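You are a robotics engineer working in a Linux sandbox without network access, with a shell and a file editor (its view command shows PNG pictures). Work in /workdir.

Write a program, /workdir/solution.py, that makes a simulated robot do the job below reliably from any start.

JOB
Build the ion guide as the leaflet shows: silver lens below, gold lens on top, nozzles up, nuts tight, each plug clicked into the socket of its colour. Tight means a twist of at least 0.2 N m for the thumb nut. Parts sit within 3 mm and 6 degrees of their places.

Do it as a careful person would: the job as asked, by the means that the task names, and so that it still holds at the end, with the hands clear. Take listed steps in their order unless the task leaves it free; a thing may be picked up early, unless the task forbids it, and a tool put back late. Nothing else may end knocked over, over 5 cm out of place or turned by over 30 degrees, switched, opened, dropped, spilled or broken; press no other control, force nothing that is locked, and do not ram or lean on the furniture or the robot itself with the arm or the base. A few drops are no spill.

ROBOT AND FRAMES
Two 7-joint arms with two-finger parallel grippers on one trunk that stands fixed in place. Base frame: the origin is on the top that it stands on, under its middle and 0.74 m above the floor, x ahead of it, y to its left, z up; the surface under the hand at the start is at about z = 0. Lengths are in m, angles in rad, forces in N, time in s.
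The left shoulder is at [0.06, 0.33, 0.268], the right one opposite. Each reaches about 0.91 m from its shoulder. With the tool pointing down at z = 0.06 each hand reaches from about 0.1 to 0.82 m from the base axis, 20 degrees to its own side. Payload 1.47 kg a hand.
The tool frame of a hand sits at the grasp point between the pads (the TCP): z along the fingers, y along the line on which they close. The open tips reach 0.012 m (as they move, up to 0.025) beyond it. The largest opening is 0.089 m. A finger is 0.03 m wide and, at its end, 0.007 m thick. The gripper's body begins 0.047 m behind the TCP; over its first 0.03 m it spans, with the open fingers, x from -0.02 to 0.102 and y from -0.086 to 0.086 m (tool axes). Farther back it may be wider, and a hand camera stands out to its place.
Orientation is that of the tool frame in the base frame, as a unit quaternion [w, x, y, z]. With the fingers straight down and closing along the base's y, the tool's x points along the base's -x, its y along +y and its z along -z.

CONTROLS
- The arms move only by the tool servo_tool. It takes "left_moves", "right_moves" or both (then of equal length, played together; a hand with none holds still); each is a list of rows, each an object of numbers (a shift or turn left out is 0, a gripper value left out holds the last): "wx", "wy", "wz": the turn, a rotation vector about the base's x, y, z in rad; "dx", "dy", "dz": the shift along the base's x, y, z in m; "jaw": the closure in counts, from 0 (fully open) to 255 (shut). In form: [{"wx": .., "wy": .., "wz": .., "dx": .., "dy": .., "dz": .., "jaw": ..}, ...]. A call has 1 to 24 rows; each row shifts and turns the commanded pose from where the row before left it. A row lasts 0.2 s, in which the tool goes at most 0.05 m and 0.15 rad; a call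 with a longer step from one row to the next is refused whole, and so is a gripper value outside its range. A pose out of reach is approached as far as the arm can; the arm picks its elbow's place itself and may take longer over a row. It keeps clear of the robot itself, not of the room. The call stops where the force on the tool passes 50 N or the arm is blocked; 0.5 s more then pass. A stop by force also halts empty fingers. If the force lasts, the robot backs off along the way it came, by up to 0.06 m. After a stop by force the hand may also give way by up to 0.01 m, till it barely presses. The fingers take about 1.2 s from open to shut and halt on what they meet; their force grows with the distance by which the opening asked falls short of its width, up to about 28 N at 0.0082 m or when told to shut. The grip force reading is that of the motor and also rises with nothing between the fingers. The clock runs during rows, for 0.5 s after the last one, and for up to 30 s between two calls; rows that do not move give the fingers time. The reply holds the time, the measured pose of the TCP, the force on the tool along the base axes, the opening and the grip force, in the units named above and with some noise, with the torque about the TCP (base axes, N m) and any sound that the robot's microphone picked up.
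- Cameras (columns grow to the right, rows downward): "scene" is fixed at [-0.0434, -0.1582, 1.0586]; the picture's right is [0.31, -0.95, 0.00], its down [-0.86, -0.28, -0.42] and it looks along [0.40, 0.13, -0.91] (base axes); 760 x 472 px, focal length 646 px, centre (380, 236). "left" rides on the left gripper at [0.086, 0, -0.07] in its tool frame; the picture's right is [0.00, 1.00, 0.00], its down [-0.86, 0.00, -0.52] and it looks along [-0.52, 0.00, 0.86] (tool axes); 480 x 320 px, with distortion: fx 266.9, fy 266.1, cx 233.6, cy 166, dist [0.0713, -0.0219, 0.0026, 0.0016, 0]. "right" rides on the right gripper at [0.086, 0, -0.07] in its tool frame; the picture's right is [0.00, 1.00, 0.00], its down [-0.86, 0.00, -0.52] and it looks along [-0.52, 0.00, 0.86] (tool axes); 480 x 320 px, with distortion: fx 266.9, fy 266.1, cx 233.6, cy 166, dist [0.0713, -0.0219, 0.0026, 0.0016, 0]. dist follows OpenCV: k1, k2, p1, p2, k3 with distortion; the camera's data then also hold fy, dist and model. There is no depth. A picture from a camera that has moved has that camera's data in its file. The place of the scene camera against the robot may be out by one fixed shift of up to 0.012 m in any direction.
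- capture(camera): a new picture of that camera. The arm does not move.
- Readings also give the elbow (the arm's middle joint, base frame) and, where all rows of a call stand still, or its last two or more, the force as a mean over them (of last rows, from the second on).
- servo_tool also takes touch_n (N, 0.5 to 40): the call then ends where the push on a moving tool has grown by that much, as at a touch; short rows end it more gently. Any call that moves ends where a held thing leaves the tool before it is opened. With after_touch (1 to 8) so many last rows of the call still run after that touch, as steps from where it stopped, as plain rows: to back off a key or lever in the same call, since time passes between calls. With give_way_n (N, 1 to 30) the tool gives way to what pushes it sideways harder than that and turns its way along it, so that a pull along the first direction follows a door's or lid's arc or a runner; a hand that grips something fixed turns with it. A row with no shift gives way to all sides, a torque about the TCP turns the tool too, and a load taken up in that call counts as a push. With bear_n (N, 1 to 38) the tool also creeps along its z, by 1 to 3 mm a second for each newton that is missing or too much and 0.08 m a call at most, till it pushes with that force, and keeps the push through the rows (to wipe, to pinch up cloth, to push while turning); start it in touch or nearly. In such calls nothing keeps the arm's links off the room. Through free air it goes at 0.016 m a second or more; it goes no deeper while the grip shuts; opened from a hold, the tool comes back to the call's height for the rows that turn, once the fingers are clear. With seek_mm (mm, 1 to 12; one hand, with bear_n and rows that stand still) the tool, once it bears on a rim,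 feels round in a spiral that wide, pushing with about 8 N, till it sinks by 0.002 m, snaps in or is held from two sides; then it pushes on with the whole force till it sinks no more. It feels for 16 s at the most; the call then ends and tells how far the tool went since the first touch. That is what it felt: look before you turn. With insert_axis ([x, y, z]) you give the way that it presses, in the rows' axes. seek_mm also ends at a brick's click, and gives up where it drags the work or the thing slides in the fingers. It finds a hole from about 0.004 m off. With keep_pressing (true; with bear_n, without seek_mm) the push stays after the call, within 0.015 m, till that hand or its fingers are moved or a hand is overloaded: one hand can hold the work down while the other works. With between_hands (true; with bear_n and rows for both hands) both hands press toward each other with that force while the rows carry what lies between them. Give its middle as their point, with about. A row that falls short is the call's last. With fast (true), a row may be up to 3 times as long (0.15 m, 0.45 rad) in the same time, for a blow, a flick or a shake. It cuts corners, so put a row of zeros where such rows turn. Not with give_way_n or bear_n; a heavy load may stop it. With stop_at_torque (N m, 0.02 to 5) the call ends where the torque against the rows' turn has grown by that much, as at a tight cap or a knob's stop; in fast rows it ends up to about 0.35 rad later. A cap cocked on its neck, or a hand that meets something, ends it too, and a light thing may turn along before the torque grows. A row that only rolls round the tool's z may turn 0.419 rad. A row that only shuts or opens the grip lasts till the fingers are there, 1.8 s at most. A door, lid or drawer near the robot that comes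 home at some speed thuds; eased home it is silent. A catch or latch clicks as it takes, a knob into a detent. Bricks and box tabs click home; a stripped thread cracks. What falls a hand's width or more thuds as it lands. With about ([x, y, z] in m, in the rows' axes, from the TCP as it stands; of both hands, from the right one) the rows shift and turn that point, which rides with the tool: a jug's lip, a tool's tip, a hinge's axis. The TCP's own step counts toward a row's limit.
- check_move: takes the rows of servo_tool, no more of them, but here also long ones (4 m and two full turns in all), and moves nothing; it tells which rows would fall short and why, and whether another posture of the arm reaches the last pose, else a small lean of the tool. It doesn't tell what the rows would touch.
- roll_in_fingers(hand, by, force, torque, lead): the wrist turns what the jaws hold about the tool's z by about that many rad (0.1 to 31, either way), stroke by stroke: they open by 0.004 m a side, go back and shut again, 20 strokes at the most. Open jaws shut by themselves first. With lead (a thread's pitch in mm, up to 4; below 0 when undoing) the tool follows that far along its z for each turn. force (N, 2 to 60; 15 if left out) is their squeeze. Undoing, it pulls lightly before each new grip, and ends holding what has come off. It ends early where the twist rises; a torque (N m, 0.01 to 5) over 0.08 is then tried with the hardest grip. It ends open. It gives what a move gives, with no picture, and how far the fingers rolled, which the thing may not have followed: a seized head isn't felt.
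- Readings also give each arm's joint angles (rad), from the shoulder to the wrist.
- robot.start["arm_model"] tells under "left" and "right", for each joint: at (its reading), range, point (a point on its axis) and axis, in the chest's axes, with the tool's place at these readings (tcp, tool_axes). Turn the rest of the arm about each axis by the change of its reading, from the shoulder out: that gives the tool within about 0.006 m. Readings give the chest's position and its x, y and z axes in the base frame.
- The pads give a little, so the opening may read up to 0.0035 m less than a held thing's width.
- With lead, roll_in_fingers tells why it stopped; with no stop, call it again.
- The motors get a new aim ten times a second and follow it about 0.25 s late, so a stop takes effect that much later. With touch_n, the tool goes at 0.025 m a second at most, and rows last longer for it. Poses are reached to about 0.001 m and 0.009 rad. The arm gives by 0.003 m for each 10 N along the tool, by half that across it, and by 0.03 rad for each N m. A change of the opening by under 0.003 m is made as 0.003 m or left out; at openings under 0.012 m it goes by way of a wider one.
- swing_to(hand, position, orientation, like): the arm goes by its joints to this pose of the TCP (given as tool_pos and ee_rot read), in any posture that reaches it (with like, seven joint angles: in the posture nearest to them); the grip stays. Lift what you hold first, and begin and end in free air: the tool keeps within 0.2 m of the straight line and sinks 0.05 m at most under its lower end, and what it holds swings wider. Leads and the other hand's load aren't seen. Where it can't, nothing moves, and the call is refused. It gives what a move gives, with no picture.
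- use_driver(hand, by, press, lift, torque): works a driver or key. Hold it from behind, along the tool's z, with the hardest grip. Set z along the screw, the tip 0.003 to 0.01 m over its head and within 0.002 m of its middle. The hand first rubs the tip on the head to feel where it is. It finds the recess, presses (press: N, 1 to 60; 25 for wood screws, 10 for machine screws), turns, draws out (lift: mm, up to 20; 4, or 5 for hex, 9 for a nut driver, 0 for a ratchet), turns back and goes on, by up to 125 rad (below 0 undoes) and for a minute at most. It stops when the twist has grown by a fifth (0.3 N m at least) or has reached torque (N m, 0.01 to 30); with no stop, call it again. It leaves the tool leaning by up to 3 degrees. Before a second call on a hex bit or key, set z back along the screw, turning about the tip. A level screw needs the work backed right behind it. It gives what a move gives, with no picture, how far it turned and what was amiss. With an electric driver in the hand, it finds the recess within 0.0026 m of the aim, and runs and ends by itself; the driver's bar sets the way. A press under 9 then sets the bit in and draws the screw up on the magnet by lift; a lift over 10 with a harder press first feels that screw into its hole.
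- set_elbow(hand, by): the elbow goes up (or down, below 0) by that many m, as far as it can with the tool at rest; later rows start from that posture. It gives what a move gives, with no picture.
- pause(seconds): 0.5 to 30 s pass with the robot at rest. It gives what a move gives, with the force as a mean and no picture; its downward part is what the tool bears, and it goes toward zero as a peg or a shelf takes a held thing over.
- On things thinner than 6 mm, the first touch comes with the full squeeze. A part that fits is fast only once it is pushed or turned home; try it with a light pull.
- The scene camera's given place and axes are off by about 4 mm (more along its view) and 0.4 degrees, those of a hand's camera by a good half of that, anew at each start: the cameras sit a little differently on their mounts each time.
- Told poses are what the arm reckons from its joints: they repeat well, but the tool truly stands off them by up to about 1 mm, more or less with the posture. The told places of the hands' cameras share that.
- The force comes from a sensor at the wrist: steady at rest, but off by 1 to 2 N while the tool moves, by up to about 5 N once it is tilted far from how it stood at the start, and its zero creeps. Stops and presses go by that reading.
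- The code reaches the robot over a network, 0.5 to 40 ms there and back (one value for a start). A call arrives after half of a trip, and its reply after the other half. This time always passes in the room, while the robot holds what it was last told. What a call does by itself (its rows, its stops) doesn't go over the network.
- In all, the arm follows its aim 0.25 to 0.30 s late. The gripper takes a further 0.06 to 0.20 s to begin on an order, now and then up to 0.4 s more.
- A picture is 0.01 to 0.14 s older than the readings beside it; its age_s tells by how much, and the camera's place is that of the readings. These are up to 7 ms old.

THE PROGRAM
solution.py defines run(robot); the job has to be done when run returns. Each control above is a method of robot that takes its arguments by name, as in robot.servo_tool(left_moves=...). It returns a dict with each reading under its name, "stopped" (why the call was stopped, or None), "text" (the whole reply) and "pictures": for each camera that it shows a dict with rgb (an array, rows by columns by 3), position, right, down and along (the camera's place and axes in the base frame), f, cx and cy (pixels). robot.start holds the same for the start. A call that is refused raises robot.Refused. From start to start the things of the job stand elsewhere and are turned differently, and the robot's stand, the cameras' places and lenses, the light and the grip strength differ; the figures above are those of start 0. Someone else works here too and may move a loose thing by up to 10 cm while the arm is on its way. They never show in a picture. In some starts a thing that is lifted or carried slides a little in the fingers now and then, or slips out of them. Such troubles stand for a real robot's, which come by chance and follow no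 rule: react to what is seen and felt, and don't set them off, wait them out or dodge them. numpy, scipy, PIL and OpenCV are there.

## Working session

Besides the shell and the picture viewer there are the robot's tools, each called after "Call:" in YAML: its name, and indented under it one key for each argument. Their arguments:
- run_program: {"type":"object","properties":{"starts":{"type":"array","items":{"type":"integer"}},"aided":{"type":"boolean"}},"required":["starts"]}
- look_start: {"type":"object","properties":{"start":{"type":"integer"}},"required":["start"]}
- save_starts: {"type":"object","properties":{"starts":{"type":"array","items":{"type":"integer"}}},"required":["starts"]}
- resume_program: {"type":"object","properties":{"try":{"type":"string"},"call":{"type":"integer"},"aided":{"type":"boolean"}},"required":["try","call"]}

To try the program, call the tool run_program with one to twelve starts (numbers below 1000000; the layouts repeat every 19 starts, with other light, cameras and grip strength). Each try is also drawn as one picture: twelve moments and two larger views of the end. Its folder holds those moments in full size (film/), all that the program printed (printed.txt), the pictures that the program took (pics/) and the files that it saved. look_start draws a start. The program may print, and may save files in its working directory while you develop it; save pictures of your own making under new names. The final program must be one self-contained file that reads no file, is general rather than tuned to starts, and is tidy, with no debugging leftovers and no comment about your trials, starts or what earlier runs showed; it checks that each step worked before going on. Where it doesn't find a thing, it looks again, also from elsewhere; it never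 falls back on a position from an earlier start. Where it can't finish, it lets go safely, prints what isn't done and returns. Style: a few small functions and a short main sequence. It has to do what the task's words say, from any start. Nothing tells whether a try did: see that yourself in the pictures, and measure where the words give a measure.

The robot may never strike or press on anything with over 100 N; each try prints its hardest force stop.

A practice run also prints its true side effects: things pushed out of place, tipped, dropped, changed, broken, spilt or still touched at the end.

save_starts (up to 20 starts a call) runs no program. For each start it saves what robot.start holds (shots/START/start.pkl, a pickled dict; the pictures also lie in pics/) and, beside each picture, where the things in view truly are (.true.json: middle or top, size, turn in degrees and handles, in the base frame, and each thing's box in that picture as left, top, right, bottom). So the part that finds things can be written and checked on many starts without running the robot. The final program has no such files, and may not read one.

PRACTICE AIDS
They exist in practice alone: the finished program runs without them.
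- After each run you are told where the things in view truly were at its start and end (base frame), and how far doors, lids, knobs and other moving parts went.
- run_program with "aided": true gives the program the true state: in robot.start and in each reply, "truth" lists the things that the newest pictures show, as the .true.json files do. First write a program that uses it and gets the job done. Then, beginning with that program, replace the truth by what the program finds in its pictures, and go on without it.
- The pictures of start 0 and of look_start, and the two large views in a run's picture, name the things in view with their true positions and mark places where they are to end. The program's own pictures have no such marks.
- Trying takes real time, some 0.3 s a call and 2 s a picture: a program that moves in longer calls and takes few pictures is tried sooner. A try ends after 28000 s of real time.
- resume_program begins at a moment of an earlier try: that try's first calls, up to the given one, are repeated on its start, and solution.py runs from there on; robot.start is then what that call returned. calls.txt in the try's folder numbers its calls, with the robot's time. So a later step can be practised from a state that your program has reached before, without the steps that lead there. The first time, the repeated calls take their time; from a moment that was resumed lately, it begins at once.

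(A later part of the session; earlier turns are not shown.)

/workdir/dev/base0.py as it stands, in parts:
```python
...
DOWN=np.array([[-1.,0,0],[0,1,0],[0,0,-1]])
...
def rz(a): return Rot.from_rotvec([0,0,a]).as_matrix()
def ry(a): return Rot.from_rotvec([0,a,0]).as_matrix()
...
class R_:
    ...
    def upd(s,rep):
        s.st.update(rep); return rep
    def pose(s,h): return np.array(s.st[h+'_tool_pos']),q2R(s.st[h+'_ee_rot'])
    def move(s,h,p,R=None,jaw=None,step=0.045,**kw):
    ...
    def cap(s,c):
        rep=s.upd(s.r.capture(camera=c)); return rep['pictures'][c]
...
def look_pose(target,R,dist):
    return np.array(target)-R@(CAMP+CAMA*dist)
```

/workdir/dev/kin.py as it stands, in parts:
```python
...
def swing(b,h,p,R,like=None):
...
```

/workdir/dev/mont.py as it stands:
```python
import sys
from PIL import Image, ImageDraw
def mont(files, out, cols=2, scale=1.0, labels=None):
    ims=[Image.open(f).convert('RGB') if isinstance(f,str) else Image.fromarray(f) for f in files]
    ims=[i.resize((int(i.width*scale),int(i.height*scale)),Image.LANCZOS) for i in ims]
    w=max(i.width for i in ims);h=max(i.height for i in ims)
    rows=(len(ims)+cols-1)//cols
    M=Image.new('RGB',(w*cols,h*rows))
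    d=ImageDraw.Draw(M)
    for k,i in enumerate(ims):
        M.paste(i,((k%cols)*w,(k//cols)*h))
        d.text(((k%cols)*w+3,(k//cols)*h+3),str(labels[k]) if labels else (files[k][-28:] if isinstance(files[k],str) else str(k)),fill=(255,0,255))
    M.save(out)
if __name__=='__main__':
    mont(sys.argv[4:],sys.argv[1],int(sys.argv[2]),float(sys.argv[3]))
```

View /workdir/dev/m1.png

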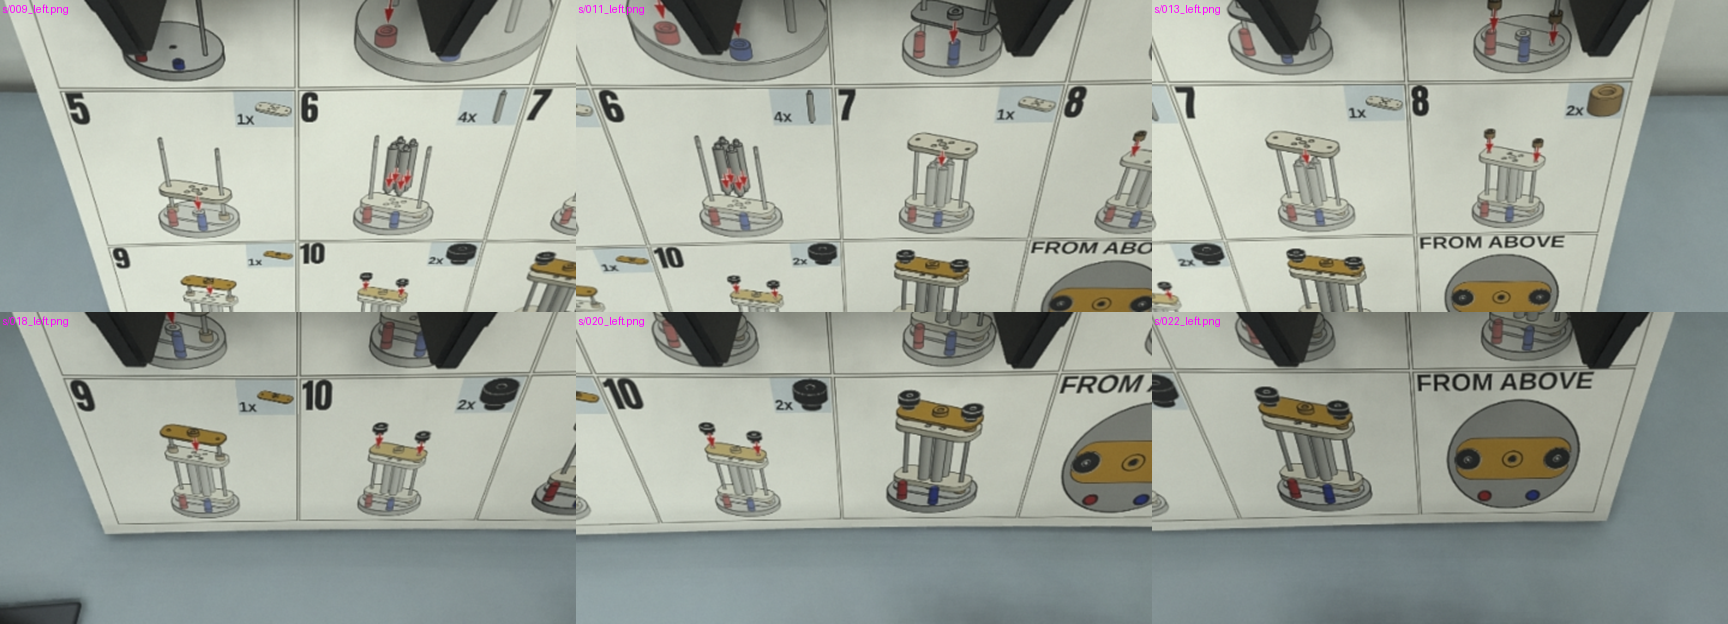

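View /workdir/dev/m2.png

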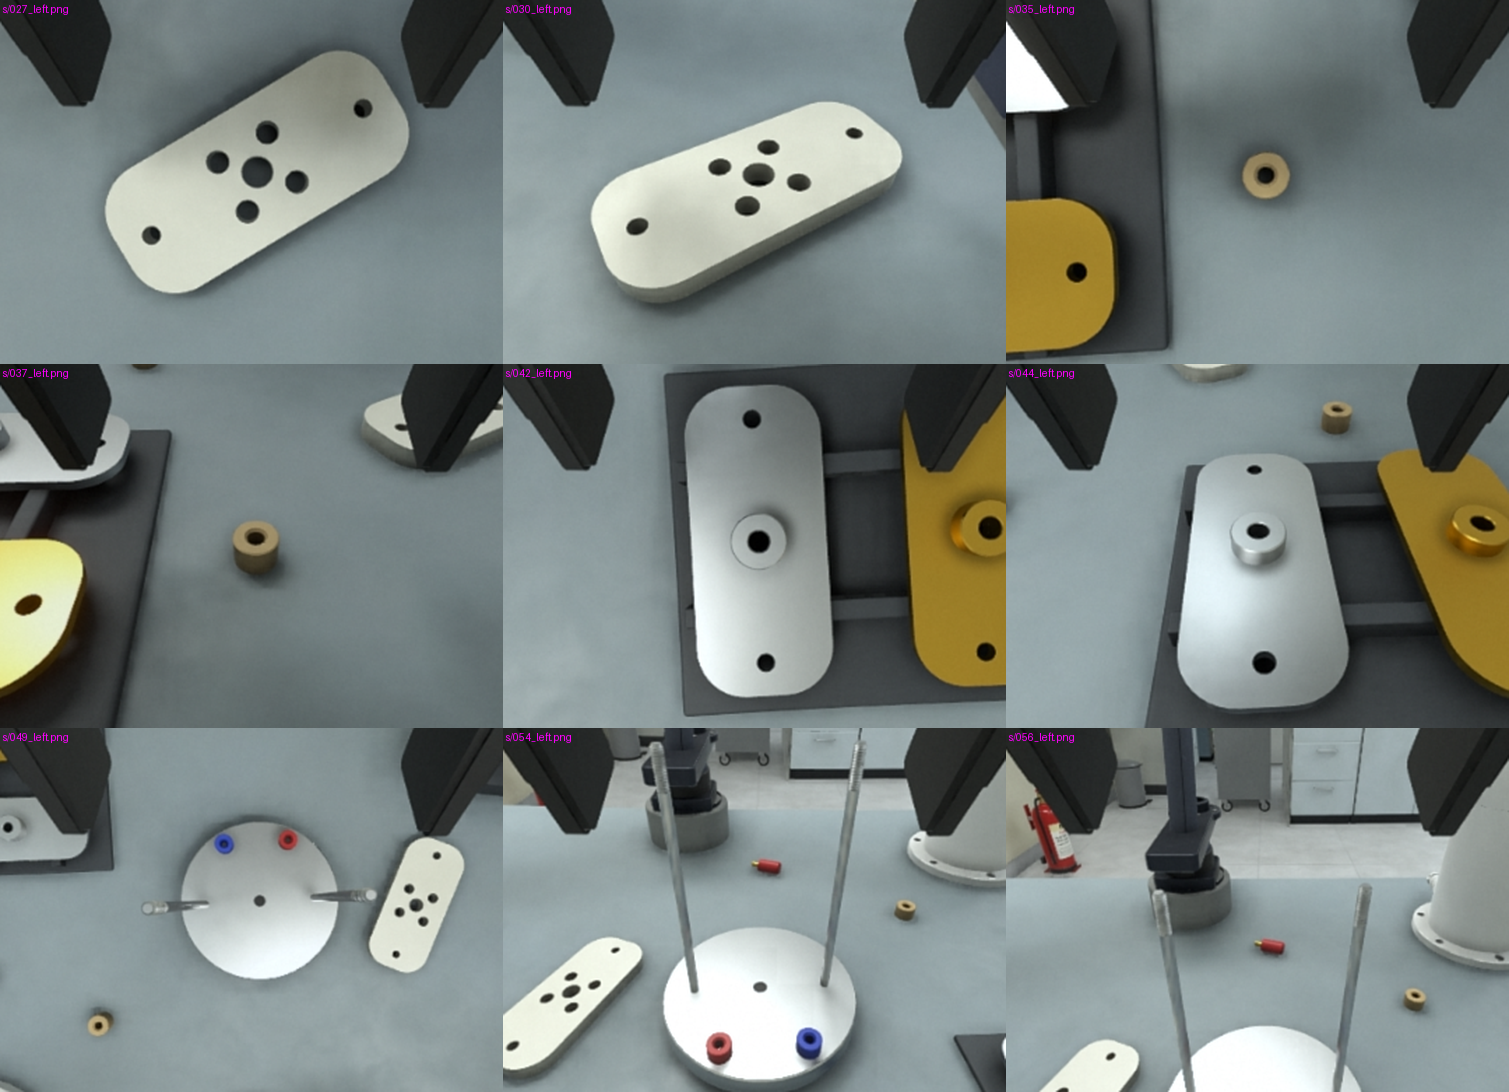

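View /workdir/dev/m3.png

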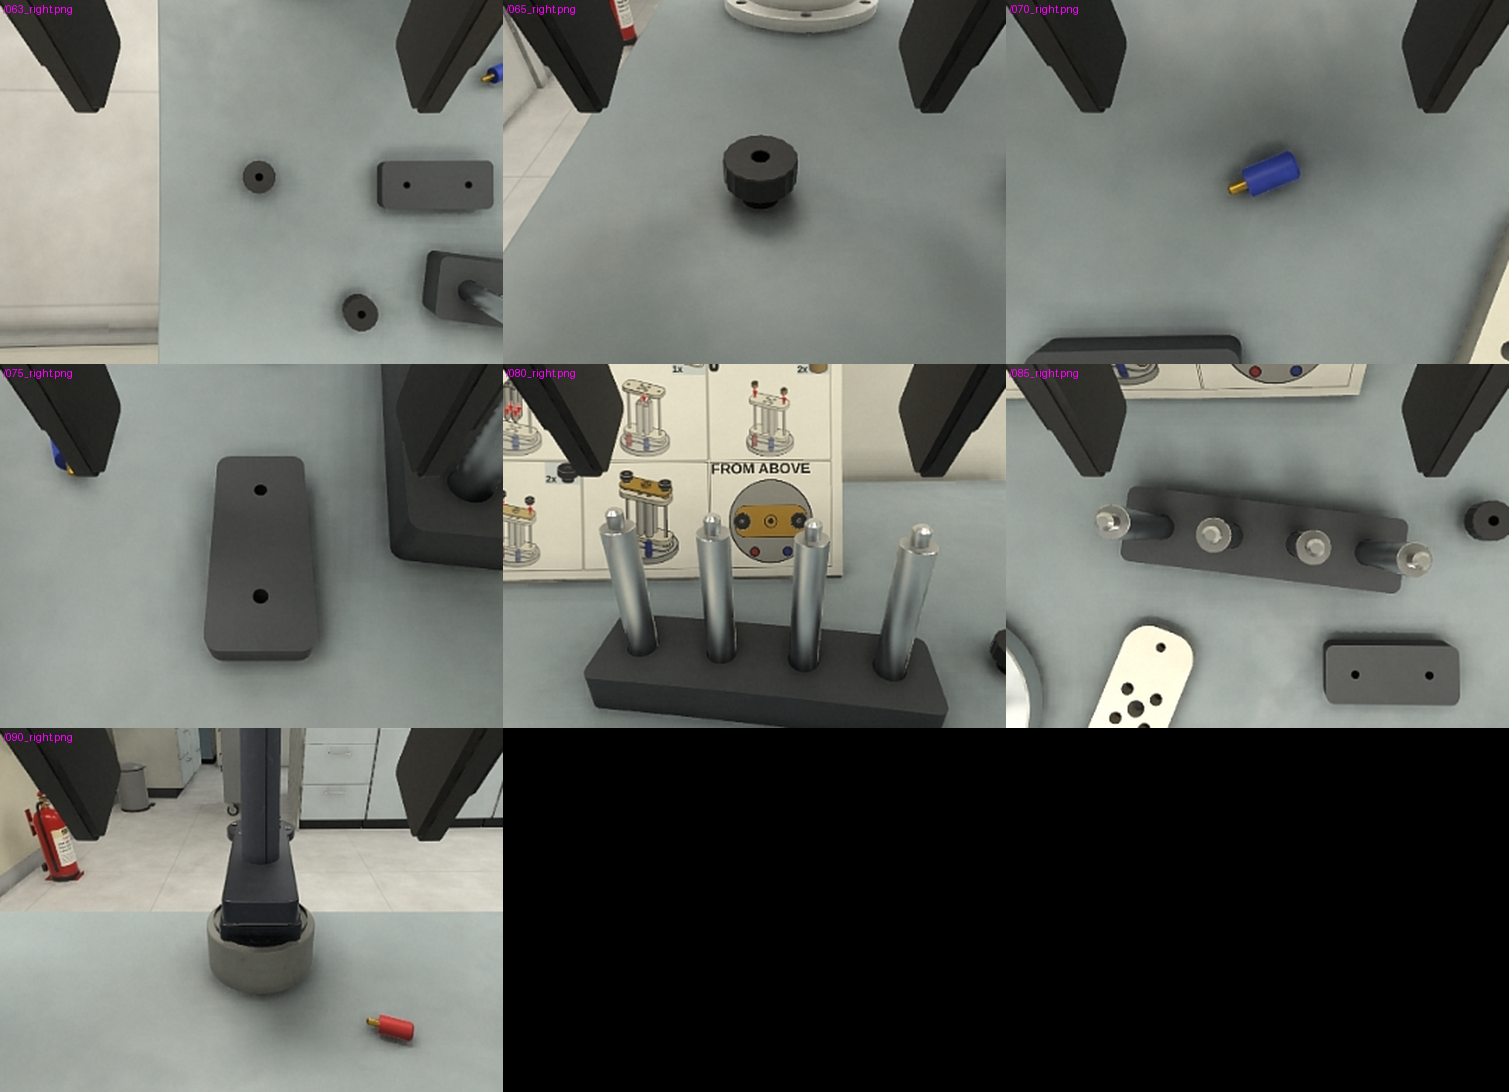

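```bash
cd /workdir; cat > dev/cam.py <<'E'
import numpy as np, cv2, json
from PIL import Image, ImageDraw
def load(f):
    f=f[:-4] if f.endswith('.png') else f
    d=json.load(open(f+'.json')); d={k:(np.array(v) if isinstance(v,list) else v) for k,v in d.items()}
    d['rgb']=np.array(Image.open(f+'.png').convert('RGB')); return d
def project(pic,P):
    v=np.asarray(P,float)-pic['position']; z=v@pic['along']; x=v@pic['right']/z; y=v@pic['down']/z
    k1,k2,p1,p2,k3=pic.get('dist',np.zeros(5)); r=x*x+y*y; g=1+r*(k1+r*(k2+r*k3))
    xd=x*g+2*p1*x*y+p2*(r+2*x*x); yd=y*g+p1*(r+2*y*y)+2*p2*x*y
    return np.stack([pic['f']*xd+pic['cx'],pic.get('fy',pic['f'])*yd+pic['cy']],-1)
def ray(pic,uv):
    K=np.array([[pic['f'],0,pic['cx']],[0,pic.get('fy',pic['f']),pic['cy']],[0,0,1]])
    n=cv2.undistortPoints(np.array(uv,float).reshape(-1,1,2),K,np.array(pic.get('dist',np.zeros(5)),float)).reshape(-1,2)
    d=n[:,:1]*pic['right']+n[:,1:]*pic['down']+pic['along']; return d/np.linalg.norm(d,axis=1)[:,None]
def rect(pic,c,ex,ey,w,h,res=0.0002,grid=0.005):
    a=np.arange(-w/2,w/2,res); b=np.arange(-h/2,h/2,res)
    P=np.array(c)+a[None,:,None]*np.array(ex)+b[:,None,None]*np.array(ey)
    uv=project(pic,P).astype(np.float32)
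    im=cv2.remap(pic['rgb'],uv[...,0],uv[...,1],cv2.INTER_CUBIC)
    if grid:
        for x in np.arange(-int(w/2/grid),int(w/2/grid)+1):
            for y in np.arange(-int(h/2/grid),int(h/2/grid)+1):
                cv2.circle(im,(int(round((x*grid+w/2)/res)),int(round((y*grid+h/2)/res))),2 if (x==0 and y==0) else 1,(255,0,255) if (x%2==0 and y%2==0) else (0,255,0),-1)
    return im
def top(pic,c,yaw,w,h,res=0.0002,grid=0.005):
    a=np.radians(yaw); return rect(pic,c,[np.cos(a),np.sin(a),0],[np.sin(a),-np.cos(a),0],w,h,res,grid)
def side(pic,c,w,h,res=0.0002,grid=0.005):
    d=np.array(c)-pic['position']; d[2]=0; d/=np.linalg.norm(d)
    return rect(pic,c,[d[1],-d[0],0],[0,0,-1],w,h,res,grid)
E
python3 - <<'E'
import sys; sys.path.insert(0,'dev')
from cam import *; from mont import mont
D='runs/004_start7/pics/'
def blobs(im,res,thr):
    g=cv2.cvtColor(im,cv2.COLOR_RGB2GRAY); n,l,st,ce=cv2.connectedComponentsWithStats((g<thr).astype(np.uint8))
    for i in range(1,n):
        if 100<st[i,4]<6000: print('  ',((ce[i]-np.array(im.shape[1::-1])/2)*res*1000).round(2),'d',round(2*np.sqrt(st[i,4]/np.pi)*res*1000,2))
print('yoke'); blobs(top(load(D+'027_left'),[0.276,0.515,0.01],-59,0.13,0.06,grid=0),0.0002,135)
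print('lens'); blobs(top(load(D+'042_left'),[0.331,0.292,0.020],-87,0.13,0.06,grid=0),0.0002,90)
print('stand'); blobs(top(load(D+'075_right'),[0.295,-0.215,0.014],-90,0.13,0.06,grid=0),0.0002,50)
ims=[top(load(D+'027_left'),[0.276,0.515,0.01],-59,0.13,0.06),top(load(D+'042_left'),[0.331,0.292,0.020],-87,0.13,0.06),
top(load(D+'075_right'),[0.295,-0.215,0.014],-90,0.13,0.06),top(load(D+'054_left'),[0.274+0.04,0.094+0.003,0.012],94,0.13,0.06),
np.hstack([top(load(D+'070_right'),[0.201,-0.16,0.007],-68,0.04,0.03,0.0001),top(load(D+'035_left'),[0.375,0.404,0.012],-68,0.025,0.03,0.0001)]),
np.hstack([side(load(D+'065_right'),[0.288,-0.363,0.01],0.03,0.06)[:300],side(load(D+'080_right'),[0.39,-0.105,0.1],0.03,0.06)[:300],side(load(D+'056_left'),[0.271,0.139,0.16],0.03,0.06)[:300],side(load(D+'044_left'),[0.331,0.292,0.02],0.04,0.06)[:300]])]
mont(ims,'dev/m1.png',2,1)
E
```

```text
yoke
   [ -9.12 -10.13] d 8.85
   [12.44 -9.99] d 8.72
   [1.57 0.74] d 12.05
   [47.48  1.03] d 6.84
   [-9.34 11.49] d 9.2
   [12.29 11.64] d 8.87
lens
   [-4.83 -6.07] d 5.38
   [2.21 2.66] d 8.47
   [-43.54   2.44] d 7.08
   [47.62  2.72] d 6.5
stand
   [47.12 -8.07] d 3.54
   [-24.09   0.11] d 5.88
   [25.02  0.13] d 5.79
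   [47.23  6.23] d 2.68
```

View /workdir/dev/m1.png

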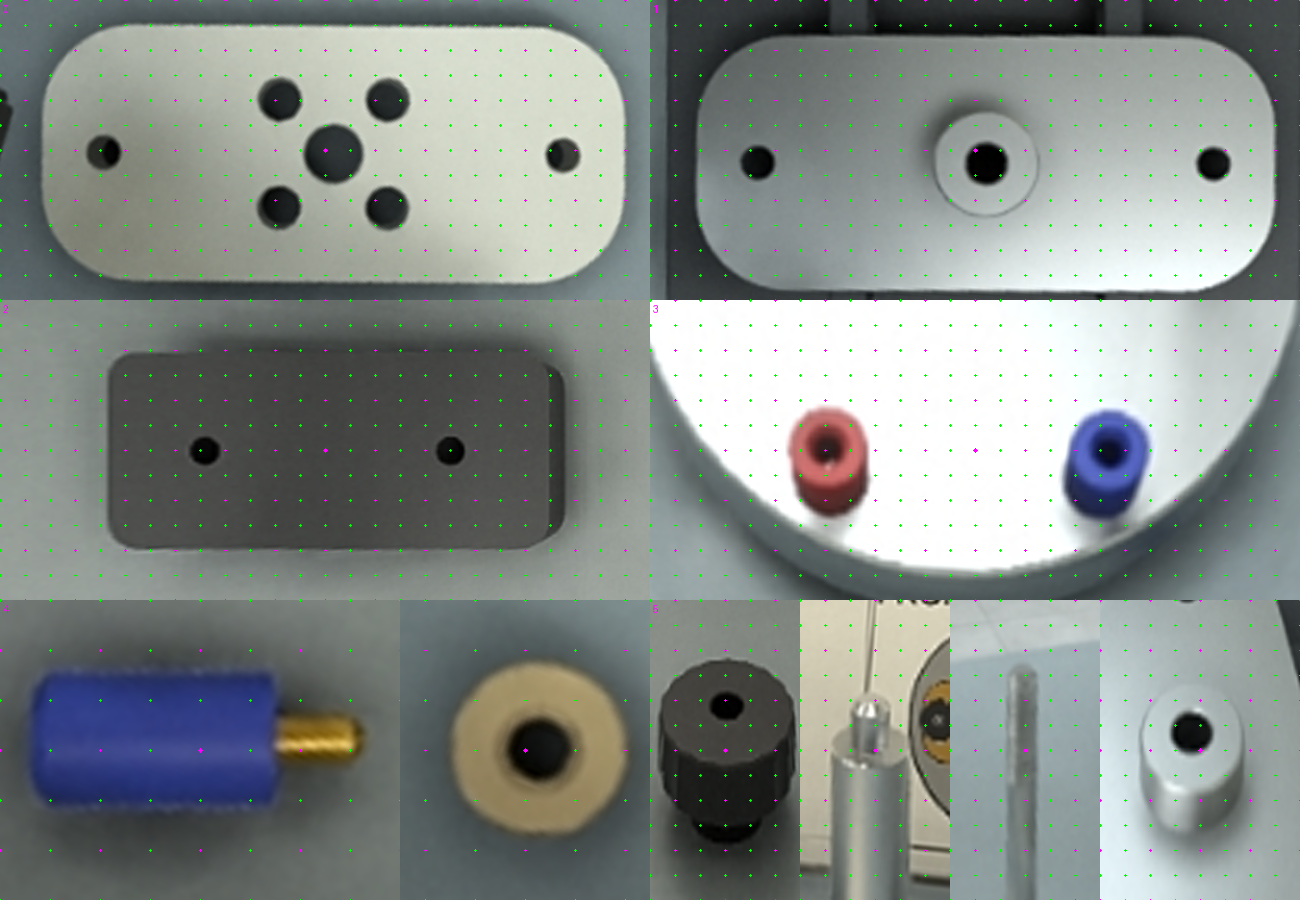

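```bash
cd /workdir
cat dev/base0.py dev/kin.py > solution.py; cat >> solution.py <<'E'
def T(yaw,tilt=0): return rz(yaw)@ry(tilt)@DOWN   # tilt<0: fingers point ahead, camera goes low
def run(robot):
    b=R_(robot); out=[]
    R=T(np.pi/2,-1.03)
    b.move('right',[0.40,-0.35,0.35])
    swing(b,'right',look_pose([0.3,0.1,0.38],R,0.27),R)
    swing(b,'left',[0.3,0.1,0.31],T(np.pi))
    def shot():
        pic=b.cap('right'); out.append((b.pose('left'),b.st['left_opening'],pic))
    shot()
    b.move('left',[0.3,0.1,0.31],T(np.pi),jaw=205); b.upd(robot.servo_tool(left_moves=[{}]*5)); shot()
    b.move('left',[0.3,0.1,0.31],T(np.pi/2+0.01)); shot()
    for j in (0,60,110,150,180,200,220,240,255):
        r=b.upd(robot.servo_tool(left_moves=[{'jaw':j}])); print(j,r['left_opening'],r['left_finger_force'],r['clock'])
        if j in (0,110,255): shot(); b.cap('left')
    pickle.dump(out,open('grip.pkl','wb'))
    # small steps
    for d in (0.0002,0.0002,0.0002,0.0005,0.0005,-0.0005,-0.0005,0.001,-0.001,0,0):
        p=b.pose('left')[0]; r=b.upd(robot.servo_tool(left_moves=[{'dx':d}])); print(d,np.round(b.pose('left')[0]-p,4),r['left_ee_rot'],r['clock'])
    print(r['text'])
E
```

```text
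(no output)
```

Call:
run_program:
  starts: [7]
  aided: true

```text
start 7: the program ran to its end; ended at 38 s after 35 calls; force stops 0; side effects: none; picture: runs/005_start7/film.png
truly, at the start (base frame, m): guide flange middle [0.274, 0.094, 0.089], turned 94.0 degrees; entrance lens middle [0.331, 0.292, 0.021], turned -87.0 degrees; exit lens middle [0.411, 0.296, 0.021], turned -87.0 degrees; rod yoke middle [0.276, 0.515, 0.005], turned -59.0 degrees; rod yoke middle [0.271, -0.039, 0.005], turned 158.0 degrees; lens spacer middle [0.375, 0.404, 0.006], turned 92.0 degrees; lens spacer middle [0.169, 0.228, 0.006], turned 119.0 degrees; pole rod middle [0.396, -0.059, 0.057], turned -97.0 degrees; pole rod middle [0.39, -0.105, 0.057], turned -97.0 degrees; pole rod middle [0.385, -0.151, 0.057], turned -97.0 degrees; pole rod middle [0.379, -0.196, 0.057], turned -97.0 degrees; thumb nut middle [0.4, -0.28, 0.01], turned 40.0 degrees; thumb nut middle [0.288, -0.363, 0.01], turned -151.0 degrees; red shorting plug middle [0.09, 0.098, 0.007], turned -109.0 degrees; blue shorting plug middle [0.201, -0.16, 0.007], turned -68.0 degrees; ion guide leaflet middle [0.582, 0.017, 0.133], turned -89.0 degrees
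truly, at the end (base frame, m): guide flange middle [0.274, 0.094, 0.089], turned 94.0 degrees; entrance lens middle [0.331, 0.292, 0.021], turned -87.0 degrees; exit lens middle [0.411, 0.296, 0.021], turned -87.0 degrees; rod yoke middle [0.276, 0.515, 0.005], turned -59.0 degrees; rod yoke middle [0.271, -0.039, 0.005], turned 158.0 degrees; lens spacer middle [0.375, 0.404, 0.006], turned 92.0 degrees; lens spacer middle [0.169, 0.228, 0.006], turned 119.0 degrees; lens spacer middle [0.206, 0.328, 0.006], turned 15.0 degrees; lens spacer middle [0.162, 0.388, 0.006], turned -64.0 degrees; pole rod middle [0.396, -0.059, 0.057], turned -97.0 degrees; pole rod middle [0.39, -0.105, 0.057], turned -97.0 degrees; pole rod middle [0.385, -0.151, 0.057], turned -97.0 degrees; pole rod middle [0.379, -0.196, 0.057], turned -97.0 degrees; thumb nut middle [0.4, -0.28, 0.01], turned 40.0 degrees; thumb nut middle [0.288, -0.363, 0.01], turned -151.0 degrees; red shorting plug middle [0.09, 0.098, 0.007], turned -109.0 degrees
swing right [ 0.3   -0.066  0.417] [ 0.46 -0.83 -0.09  2.52  0.97  1.15  1.67] -> [0.442, -0.822, -0.082, 2.522, 0.979, 1.168, 1.66] None 10.0 8.0 err [0.0003 0.0006 0.0002]
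swing left [0.3  0.1  0.31] [ 0.68 -0.5   0.07  2.28  0.03  1.37  0.73] -> [0.658, -0.503, 0.087, 2.274, 0.038, 1.368, 0.726] None 13.0 5.3 err [-0.0005 -0.0001  0.0002]
0 0.0885 0.0 20.6
60 0.0675 0.1 21.8
110 0.0505 0.1 23.0
150 0.0365 0.1 24.2
180 0.0265 0.0 25.4
200 0.0195 0.1 26.5
220 0.0125 0.0 27.5
240 0.0053 0.1 28.4
255 0.0 20.6 29.6
0.0002 [0. 0. 0.] [-0.001, 0.71, -0.704, -0.001] 30.4
0.0002 [0.0001 0.     0.    ] [-0.001, 0.71, -0.704, -0.001] 31.1
0.0002 [-0.0001  0.      0.    ] [-0.001, 0.71, -0.704, -0.001] 31.9
0.0005 [ 0.0012  0.0002 -0.0003] [-0.001, 0.71, -0.704, -0.001] 32.6
0.0005 [-0.0001 -0.0001  0.0001] [-0.001, 0.71, -0.704, -0.001] 33.4
-0.0005 [0. 0. 0.] [-0.001, 0.71, -0.704, -0.001] 34.1
-0.0005 [-0.0013 -0.0002 -0.0001] [-0.001, 0.71, -0.704, -0.001] 34.9
0.001 [0.0012 0.0003 0.0001] [-0.001, 0.71, -0.704, -0.001] 35.6
-0.001 [-0.0001 -0.0001  0.    ] [-0.001, 0.71, -0.704, -0.001] 36.4
0 [0. 0. 0.] [-0.001, 0.71, -0.704, -0.001] 37.2
0 [0. 0. 0.] [-0.001, 0.71, -0.704, -0.001] 37.9
clock: 37.9
left_tool_pos: [0.3017, 0.1003, 0.3094]
left_ee_rot: [-0.001, 0.71, -0.704, -0.001]
left_contact_force: [-0.1, -0.1, 0.0]
left_mean force: [-0.17, 0.0, -0.13]
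left_ft_torque: [0.02, -0.02, 0.0]
left_opening: 0.0
left_finger_force: 21.2
left_joint angles: [0.97, -0.504, -0.166, 2.272, -0.082, 1.368, -0.719]
left_elbow: [0.0129, 0.414, 0.5499]
right_tool_pos: [0.3003, -0.0651, 0.4171]
right_ee_rot: [-0.349, 0.615, -0.614, -0.35]
right_contact_force: [-0.1, -1.0, -0.4]
right_mean force: [-0.17, -1.08, -0.42]
right_ft_torque: [0.14, 0.05, -0.01]
right_opening: 0.0887
right_finger_force: 0.1
right_joint angles: [0.442, -0.822, -0.082, 2.522, 0.979, 1.168, 1.66]
right_elbow: [-0.0999, -0.4099, 0.5059]
left joints allow a turn about the tool's z of: [3.491, -4.712]
chest position: [-0.0, -0.0001, 0.2679]
chest axes: [[1.0, 0.0, 0.0], [0.0, 1.0, 0.0], [0.0, 0.0, 1.0]]
```

```bash
cd /workdir; ls runs/005_start7 runs/005_start7/pics | tr '\n' ' '; python3 - <<'E'
import sys; sys.path.insert(0,'dev')
from cam import *; from mont import mont
import pickle
out=pickle.load(open('runs/005_start7/grip.pkl','rb'))
ims=[]
for i in (1,3,5):
    (p,R),w,pic=out[i]
    ex=R[:,0] if i<2 else R[:,1]
    if i<2: print(R, w)
    # which in-plane axis faces the camera
    ex=R[:,0] if abs(R[1,0])<0.5 else R[:,1]
    ims.append(rect(pic,p-0.08*R[:,2],ex,R[:,2],0.22,0.25,0.0004,0.01))
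mont(ims,'dev/m1.png',3,1)
E
```

```text
runs/005_start7: calls.txt film film.png grip.pkl pics printed.txt solution.py  runs/005_start7/pics: 000_left.json 000_left.png 000_right.json 000_right.png 000_scene.json 000_scene.png 005_right.json 005_right.png 009_right.json 009_right.png 011_right.json 011_right.png 013_right.json 013_right.png 014_left.json 014_left.png 018_right.json 018_right.png 019_left.json 019_left.png 027_right.json 027_right.png 028_left.json 028_left.png [[ 9.99998e-01  1.99998e-03  5.99994e-06]
 [ 1.99998e-03 -9.99980e-01 -5.99994e-03]
 [-5.99994e-06  5.99994e-03 -9.99982e-01]] 0.0168
```

View /workdir/dev/m1.png

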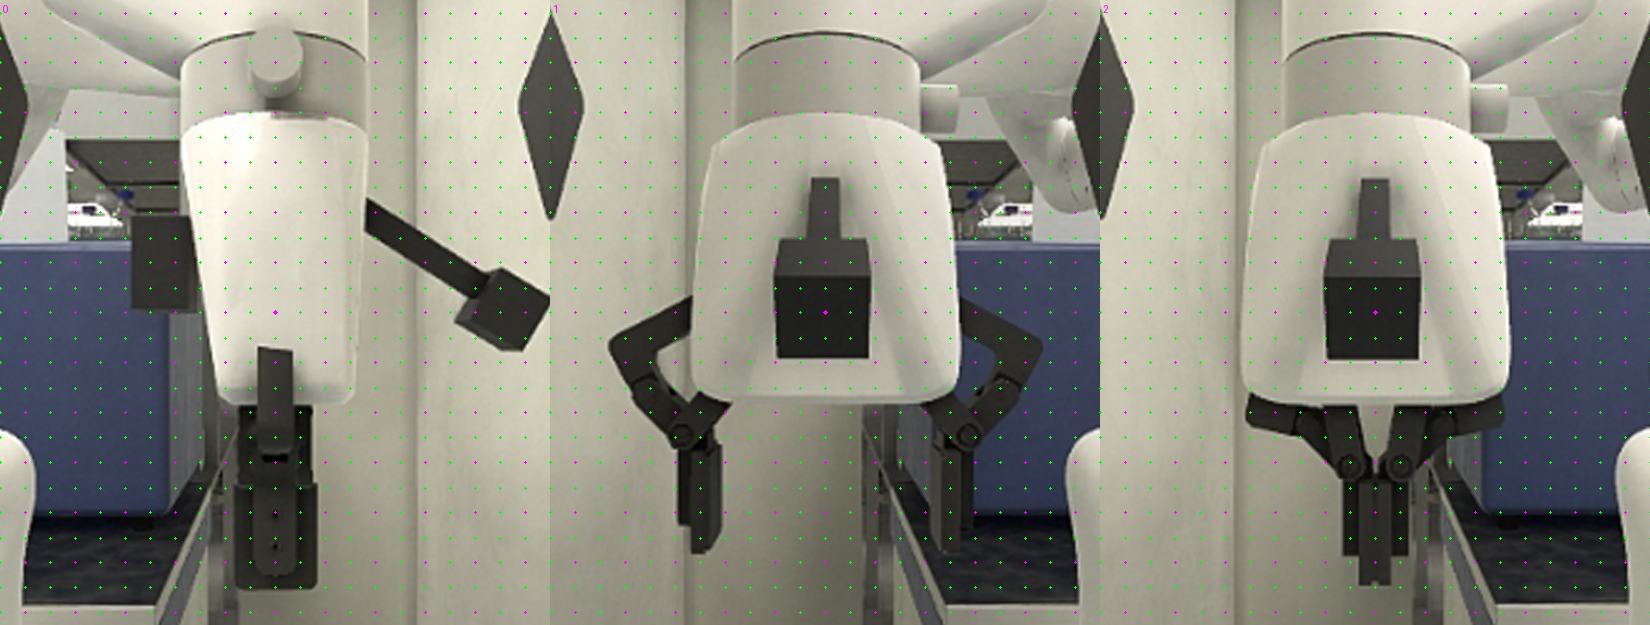

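```bash
cd /workdir
cat dev/base0.py dev/kin.py > solution.py; cat >> solution.py <<'E'
def T(yaw,tilt=0): return rz(yaw)@ry(tilt)@DOWN
def run(robot):
    b=R_(robot); h='left'
    b.move('right',[0.40,-0.35,0.35])
    R=T(np.pi/2)
    swing(b,h,[0.3,0.1,0.25],R)
    rng=np.random.default_rng(0)
    def err(p):
        q,Q=b.pose(h); return np.r_[(q-p)*1000,Rot.from_matrix(Q@R.T).as_rotvec()*1000].round(1)
    def rows(ds):
        b.upd(robot.servo_tool(left_moves=[dict(zip(('dx','dy','dz','wx','wy','wz'),map(float,d))) for d in ds]))
    for mode in range(4):
      for k in range(3):
        p=np.array([0.3,0.1,0.24])+rng.uniform(-.03,.03,3)*[1,1,0]
        b.move(h,p+[0,0,0.02],R); e0=err(p+[0,0,0.02])
        b.move(h,p,R); es=[e0,err(p)]
        for i in range(3):
            e=-err(p)/1000
            if mode==0: rows([e])
            elif mode==1: rows([np.r_[e[:2],0.004,e[3:]],[0,0,e[2]-0.004]])
            elif mode==2: rows([np.r_[e[:2],0.01,e[3:]],[0,0,0],[0,0,e[2]-0.005],[0,0,-0.004],[0,0,-0.001]])
            else: b.upd(robot.pause(seconds=1.0))
            es.append(err(p))
        print(mode,' | '.join(' '.join(f'{v:.1f}' if i<3 else f'{v:.0f}' for i,v in enumerate(e)) for e in es))
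E
```

```text
(no output)
```

Call:
run_program:
  starts: [7]
  aided: true

```text
start 7: the program ran to its end; ended at 69 s after 62 calls; force stops 0; side effects: none; picture: runs/006_start7/film.png
truly, at the start (base frame, m): guide flange middle [0.274, 0.094, 0.089], turned 94.0 degrees; entrance lens middle [0.331, 0.292, 0.021], turned -87.0 degrees; exit lens middle [0.411, 0.296, 0.021], turned -87.0 degrees; rod yoke middle [0.276, 0.515, 0.005], turned -59.0 degrees; rod yoke middle [0.271, -0.039, 0.005], turned 158.0 degrees; lens spacer middle [0.375, 0.404, 0.006], turned 92.0 degrees; lens spacer middle [0.169, 0.228, 0.006], turned 119.0 degrees; pole rod middle [0.396, -0.059, 0.057], turned -97.0 degrees; pole rod middle [0.39, -0.105, 0.057], turned -97.0 degrees; pole rod middle [0.385, -0.151, 0.057], turned -97.0 degrees; pole rod middle [0.379, -0.196, 0.057], turned -97.0 degrees; thumb nut middle [0.4, -0.28, 0.01], turned 40.0 degrees; thumb nut middle [0.288, -0.363, 0.01], turned -151.0 degrees; red shorting plug middle [0.09, 0.098, 0.007], turned -109.0 degrees; blue shorting plug middle [0.201, -0.16, 0.007], turned -68.0 degrees; ion guide leaflet middle [0.582, 0.017, 0.133], turned -89.0 degrees
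truly, at the end (base frame, m): guide flange middle [0.274, 0.094, 0.089], turned 94.0 degrees; entrance lens middle [0.331, 0.292, 0.021], turned -87.0 degrees; exit lens middle [0.411, 0.296, 0.021], turned -87.0 degrees; rod yoke middle [0.271, -0.039, 0.005], turned 158.0 degrees; lens spacer middle [0.375, 0.404, 0.006], turned 92.0 degrees; lens spacer middle [0.169, 0.228, 0.006], turned 119.0 degrees; lens spacer middle [0.206, 0.328, 0.006], turned 15.0 degrees; lens spacer middle [0.162, 0.388, 0.006], turned -64.0 degrees; pole rod middle [0.396, -0.059, 0.057], turned -97.0 degrees; pole rod middle [0.39, -0.105, 0.057], turned -97.0 degrees; pole rod middle [0.385, -0.151, 0.057], turned -97.0 degrees; pole rod middle [0.379, -0.196, 0.057], turned -97.0 degrees; thumb nut middle [0.4, -0.28, 0.01], turned 40.0 degrees; thumb nut middle [0.288, -0.363, 0.01], turned -151.0 degrees; red shorting plug middle [0.09, 0.098, 0.007], turned -109.0 degrees; blue shorting plug middle [0.201, -0.16, 0.007], turned -68.0 degrees
swing left [0.3  0.1  0.25] [ 0.85 -0.49 -0.07  2.44 -0.04  1.19 -0.77] -> [0.857, -0.487, -0.077, 2.435, -0.045, 1.194, -0.763] None 7.1 4.6 err [ 0.0002 -0.0004  0.0001]
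0 -0.7 0.5 -0.6 -3 6 -6 | -0.0 -0.2 0.6 -4 -4 3 | -0.0 0.3 0.3 -1 -1 3 | 0.2 0.1 -1.0 6 8 3 | 0.2 -0.6 0.3 -1 -1 -6
0 0.2 0.4 0.0 1 -4 3 | 0.0 -0.2 0.1 -1 1 -3 | 0.1 0.1 0.2 -4 1 -1 | 0.0 0.1 0.1 7 1 -1 | 0.2 0.1 0.3 -3 0 7
0 -0.5 -0.4 -0.7 -3 3 -3 | -0.2 0.5 -0.5 -0 -8 -1 | 0.1 -0.7 1.0 7 4 -3 | 0.1 0.3 -0.5 -4 1 -1 | 0.1 0.6 -0.5 -1 -1 3
1 -0.2 0.2 0.9 -3 0 3 | 0.5 -0.4 -0.7 -3 0 3 | 0.1 -0.6 0.6 7 -1 -6 | -0.8 0.3 -0.5 0 0 3 | 0.5 0.4 0.5 0 0 3
1 -0.3 -0.9 -0.2 0 0 -6 | 0.3 0.5 0.4 -1 -1 3 | -0.1 -0.1 -0.1 -1 -1 3 | -0.0 -0.1 -0.2 -3 0 -6 | -0.2 0.4 0.0 8 3 3
1 0.2 -0.5 0.2 -3 -3 3 | 0.2 0.6 -0.7 0 0 -6 | 0.2 -0.5 0.4 0 0 3 | -0.1 0.5 0.5 0 0 3 | -0.0 -0.6 -0.8 0 0 -6
2 -0.6 0.1 0.3 0 0 3 | 0.3 0.6 0.0 0 3 3 | 0.1 -0.1 0.5 0 0 -6 | -0.3 -0.2 -0.2 1 1 3 | 0.5 0.0 0.3 1 1 3
2 -0.8 -0.2 -0.1 -7 -4 -3 | 0.6 0.5 -0.3 6 3 0 | -0.1 0.2 0.1 -1 1 -3 | 0.3 -0.2 -0.5 -1 1 -3 | 0.1 -0.3 0.4 -1 -7 7
2 -0.5 -0.0 -0.4 0 3 0 | 0.3 0.2 0.3 -1 1 0 | 0.1 -0.4 0.1 -1 1 -1 | -0.2 -0.1 -0.1 8 -3 -1 | -0.0 0.2 0.1 -3 3 -3
3 -0.2 0.6 -0.5 -1 -4 6 | 0.5 -0.5 0.3 -1 4 -1 | 0.4 -0.6 0.6 -3 3 -1 | 0.4 -0.6 0.5 -3 3 -1 | 0.4 -0.6 0.5 -3 3 -1
3 -0.9 0.1 0.1 1 -4 -3 | 0.7 -0.2 -0.1 0 6 6 | 0.7 -0.3 -0.1 0 3 6 | 0.8 -0.2 -0.1 0 3 6 | 0.8 -0.2 -0.1 0 3 6
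3 0.2 0.7 -0.1 0 3 -3 | -0.2 -0.6 0.0 4 1 -3 | -0.3 -0.6 0.3 3 -0 -3 | -0.4 -0.6 0.3 3 -0 -3 | -0.4 -0.6 0.3 3 -0 -3
```

```bash
cd /workdir; cat dev/base0.py dev/kin.py > solution.py; cat >> solution.py <<'E'
def T(yaw,tilt=0): return rz(yaw)@ry(tilt)@DOWN
def run(robot):
    b=R_(robot); h='left'; log=[]
    b.move('right',[0.40,-0.35,0.35])
    R=T(2.0)
    swing(b,h,[0.3,0.1,0.25],R)
    cmd=np.array([0.3,0.1,0.25,0,0,0])
    def rows(ds,tag,**kw):
        nonlocal cmd
        r=b.upd(robot.servo_tool(left_moves=[dict(zip(('dx','dy','dz','wx','wy','wz'),map(float,d))) for d in ds],**kw))
        for d in ds: cmd[:len(d)]+=d
        q,Q=b.pose(h); log.append((tag,cmd.copy(),np.r_[q,Rot.from_matrix(Q@R.T).as_rotvec()],r['left_joint angles'],r['clock']))
    for i in range(14): rows([[0.0003,0,0]],'x')
    for i in range(10): rows([[0,0.0003,0]],'y')
    for i in range(8): rows([[0,0,-0.0003]],'z')
    for i in range(8): rows([[0,0,0,0.003,0,0]],'wx')
    rng=np.random.default_rng(0)
    for i in range(14):
        d=rng.uniform(-.03,.03,3)*[1,1,0.3]; rows([d],'out'); rows([-d],'back')
    for i in range(8): rows([[0.0003,0,0]],'touch',touch_n=5)
    for i in range(6): rows([[0.0003,0,0]],'give',give_way_n=5)
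    pickle.dump(log,open('log.pkl','wb'))
E
```

```text
(no output)
```

Call:
run_program:
  starts: [7]
  aided: true

```text
start 7: the program ran to its end; ended at 69 s after 84 calls; force stops 0; side effects: none; picture: runs/007_start7/film.png
truly, at the start (base frame, m): guide flange middle [0.274, 0.094, 0.089], turned 94.0 degrees; entrance lens middle [0.331, 0.292, 0.021], turned -87.0 degrees; exit lens middle [0.411, 0.296, 0.021], turned -87.0 degrees; rod yoke middle [0.276, 0.515, 0.005], turned -59.0 degrees; rod yoke middle [0.271, -0.039, 0.005], turned 158.0 degrees; lens spacer middle [0.375, 0.404, 0.006], turned 92.0 degrees; lens spacer middle [0.169, 0.228, 0.006], turned 119.0 degrees; pole rod middle [0.396, -0.059, 0.057], turned -97.0 degrees; pole rod middle [0.39, -0.105, 0.057], turned -97.0 degrees; pole rod middle [0.385, -0.151, 0.057], turned -97.0 degrees; pole rod middle [0.379, -0.196, 0.057], turned -97.0 degrees; thumb nut middle [0.4, -0.28, 0.01], turned 40.0 degrees; thumb nut middle [0.288, -0.363, 0.01], turned -151.0 degrees; red shorting plug middle [0.09, 0.098, 0.007], turned -109.0 degrees; blue shorting plug middle [0.201, -0.16, 0.007], turned -68.0 degrees; ion guide leaflet middle [0.582, 0.017, 0.133], turned -89.0 degrees
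truly, at the end (base frame, m): guide flange middle [0.274, 0.094, 0.089], turned 94.0 degrees; entrance lens middle [0.331, 0.292, 0.021], turned -87.0 degrees; exit lens middle [0.411, 0.296, 0.021], turned -87.0 degrees; rod yoke middle [0.271, -0.039, 0.005], turned 158.0 degrees; lens spacer middle [0.375, 0.404, 0.006], turned 92.0 degrees; lens spacer middle [0.169, 0.228, 0.006], turned 119.0 degrees; lens spacer middle [0.206, 0.328, 0.006], turned 15.0 degrees; lens spacer middle [0.162, 0.388, 0.006], turned -64.0 degrees; pole rod middle [0.396, -0.059, 0.057], turned -97.0 degrees; pole rod middle [0.39, -0.105, 0.057], turned -97.0 degrees; pole rod middle [0.385, -0.151, 0.057], turned -97.0 degrees; pole rod middle [0.379, -0.196, 0.057], turned -97.0 degrees; thumb nut middle [0.4, -0.28, 0.01], turned 40.0 degrees; thumb nut middle [0.288, -0.363, 0.01], turned -151.0 degrees; red shorting plug middle [0.09, 0.098, 0.007], turned -109.0 degrees; blue shorting plug middle [0.201, -0.16, 0.007], turned -68.0 degrees
swing left [0.3  0.1  0.25] [ 0.8  -0.49 -0.03  2.44 -0.02  1.19 -0.36] -> [0.782, -0.487, -0.016, 2.436, -0.009, 1.192, -0.372] None 6.6 4.9 err [ 0.     -0.0001  0.0001]
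```

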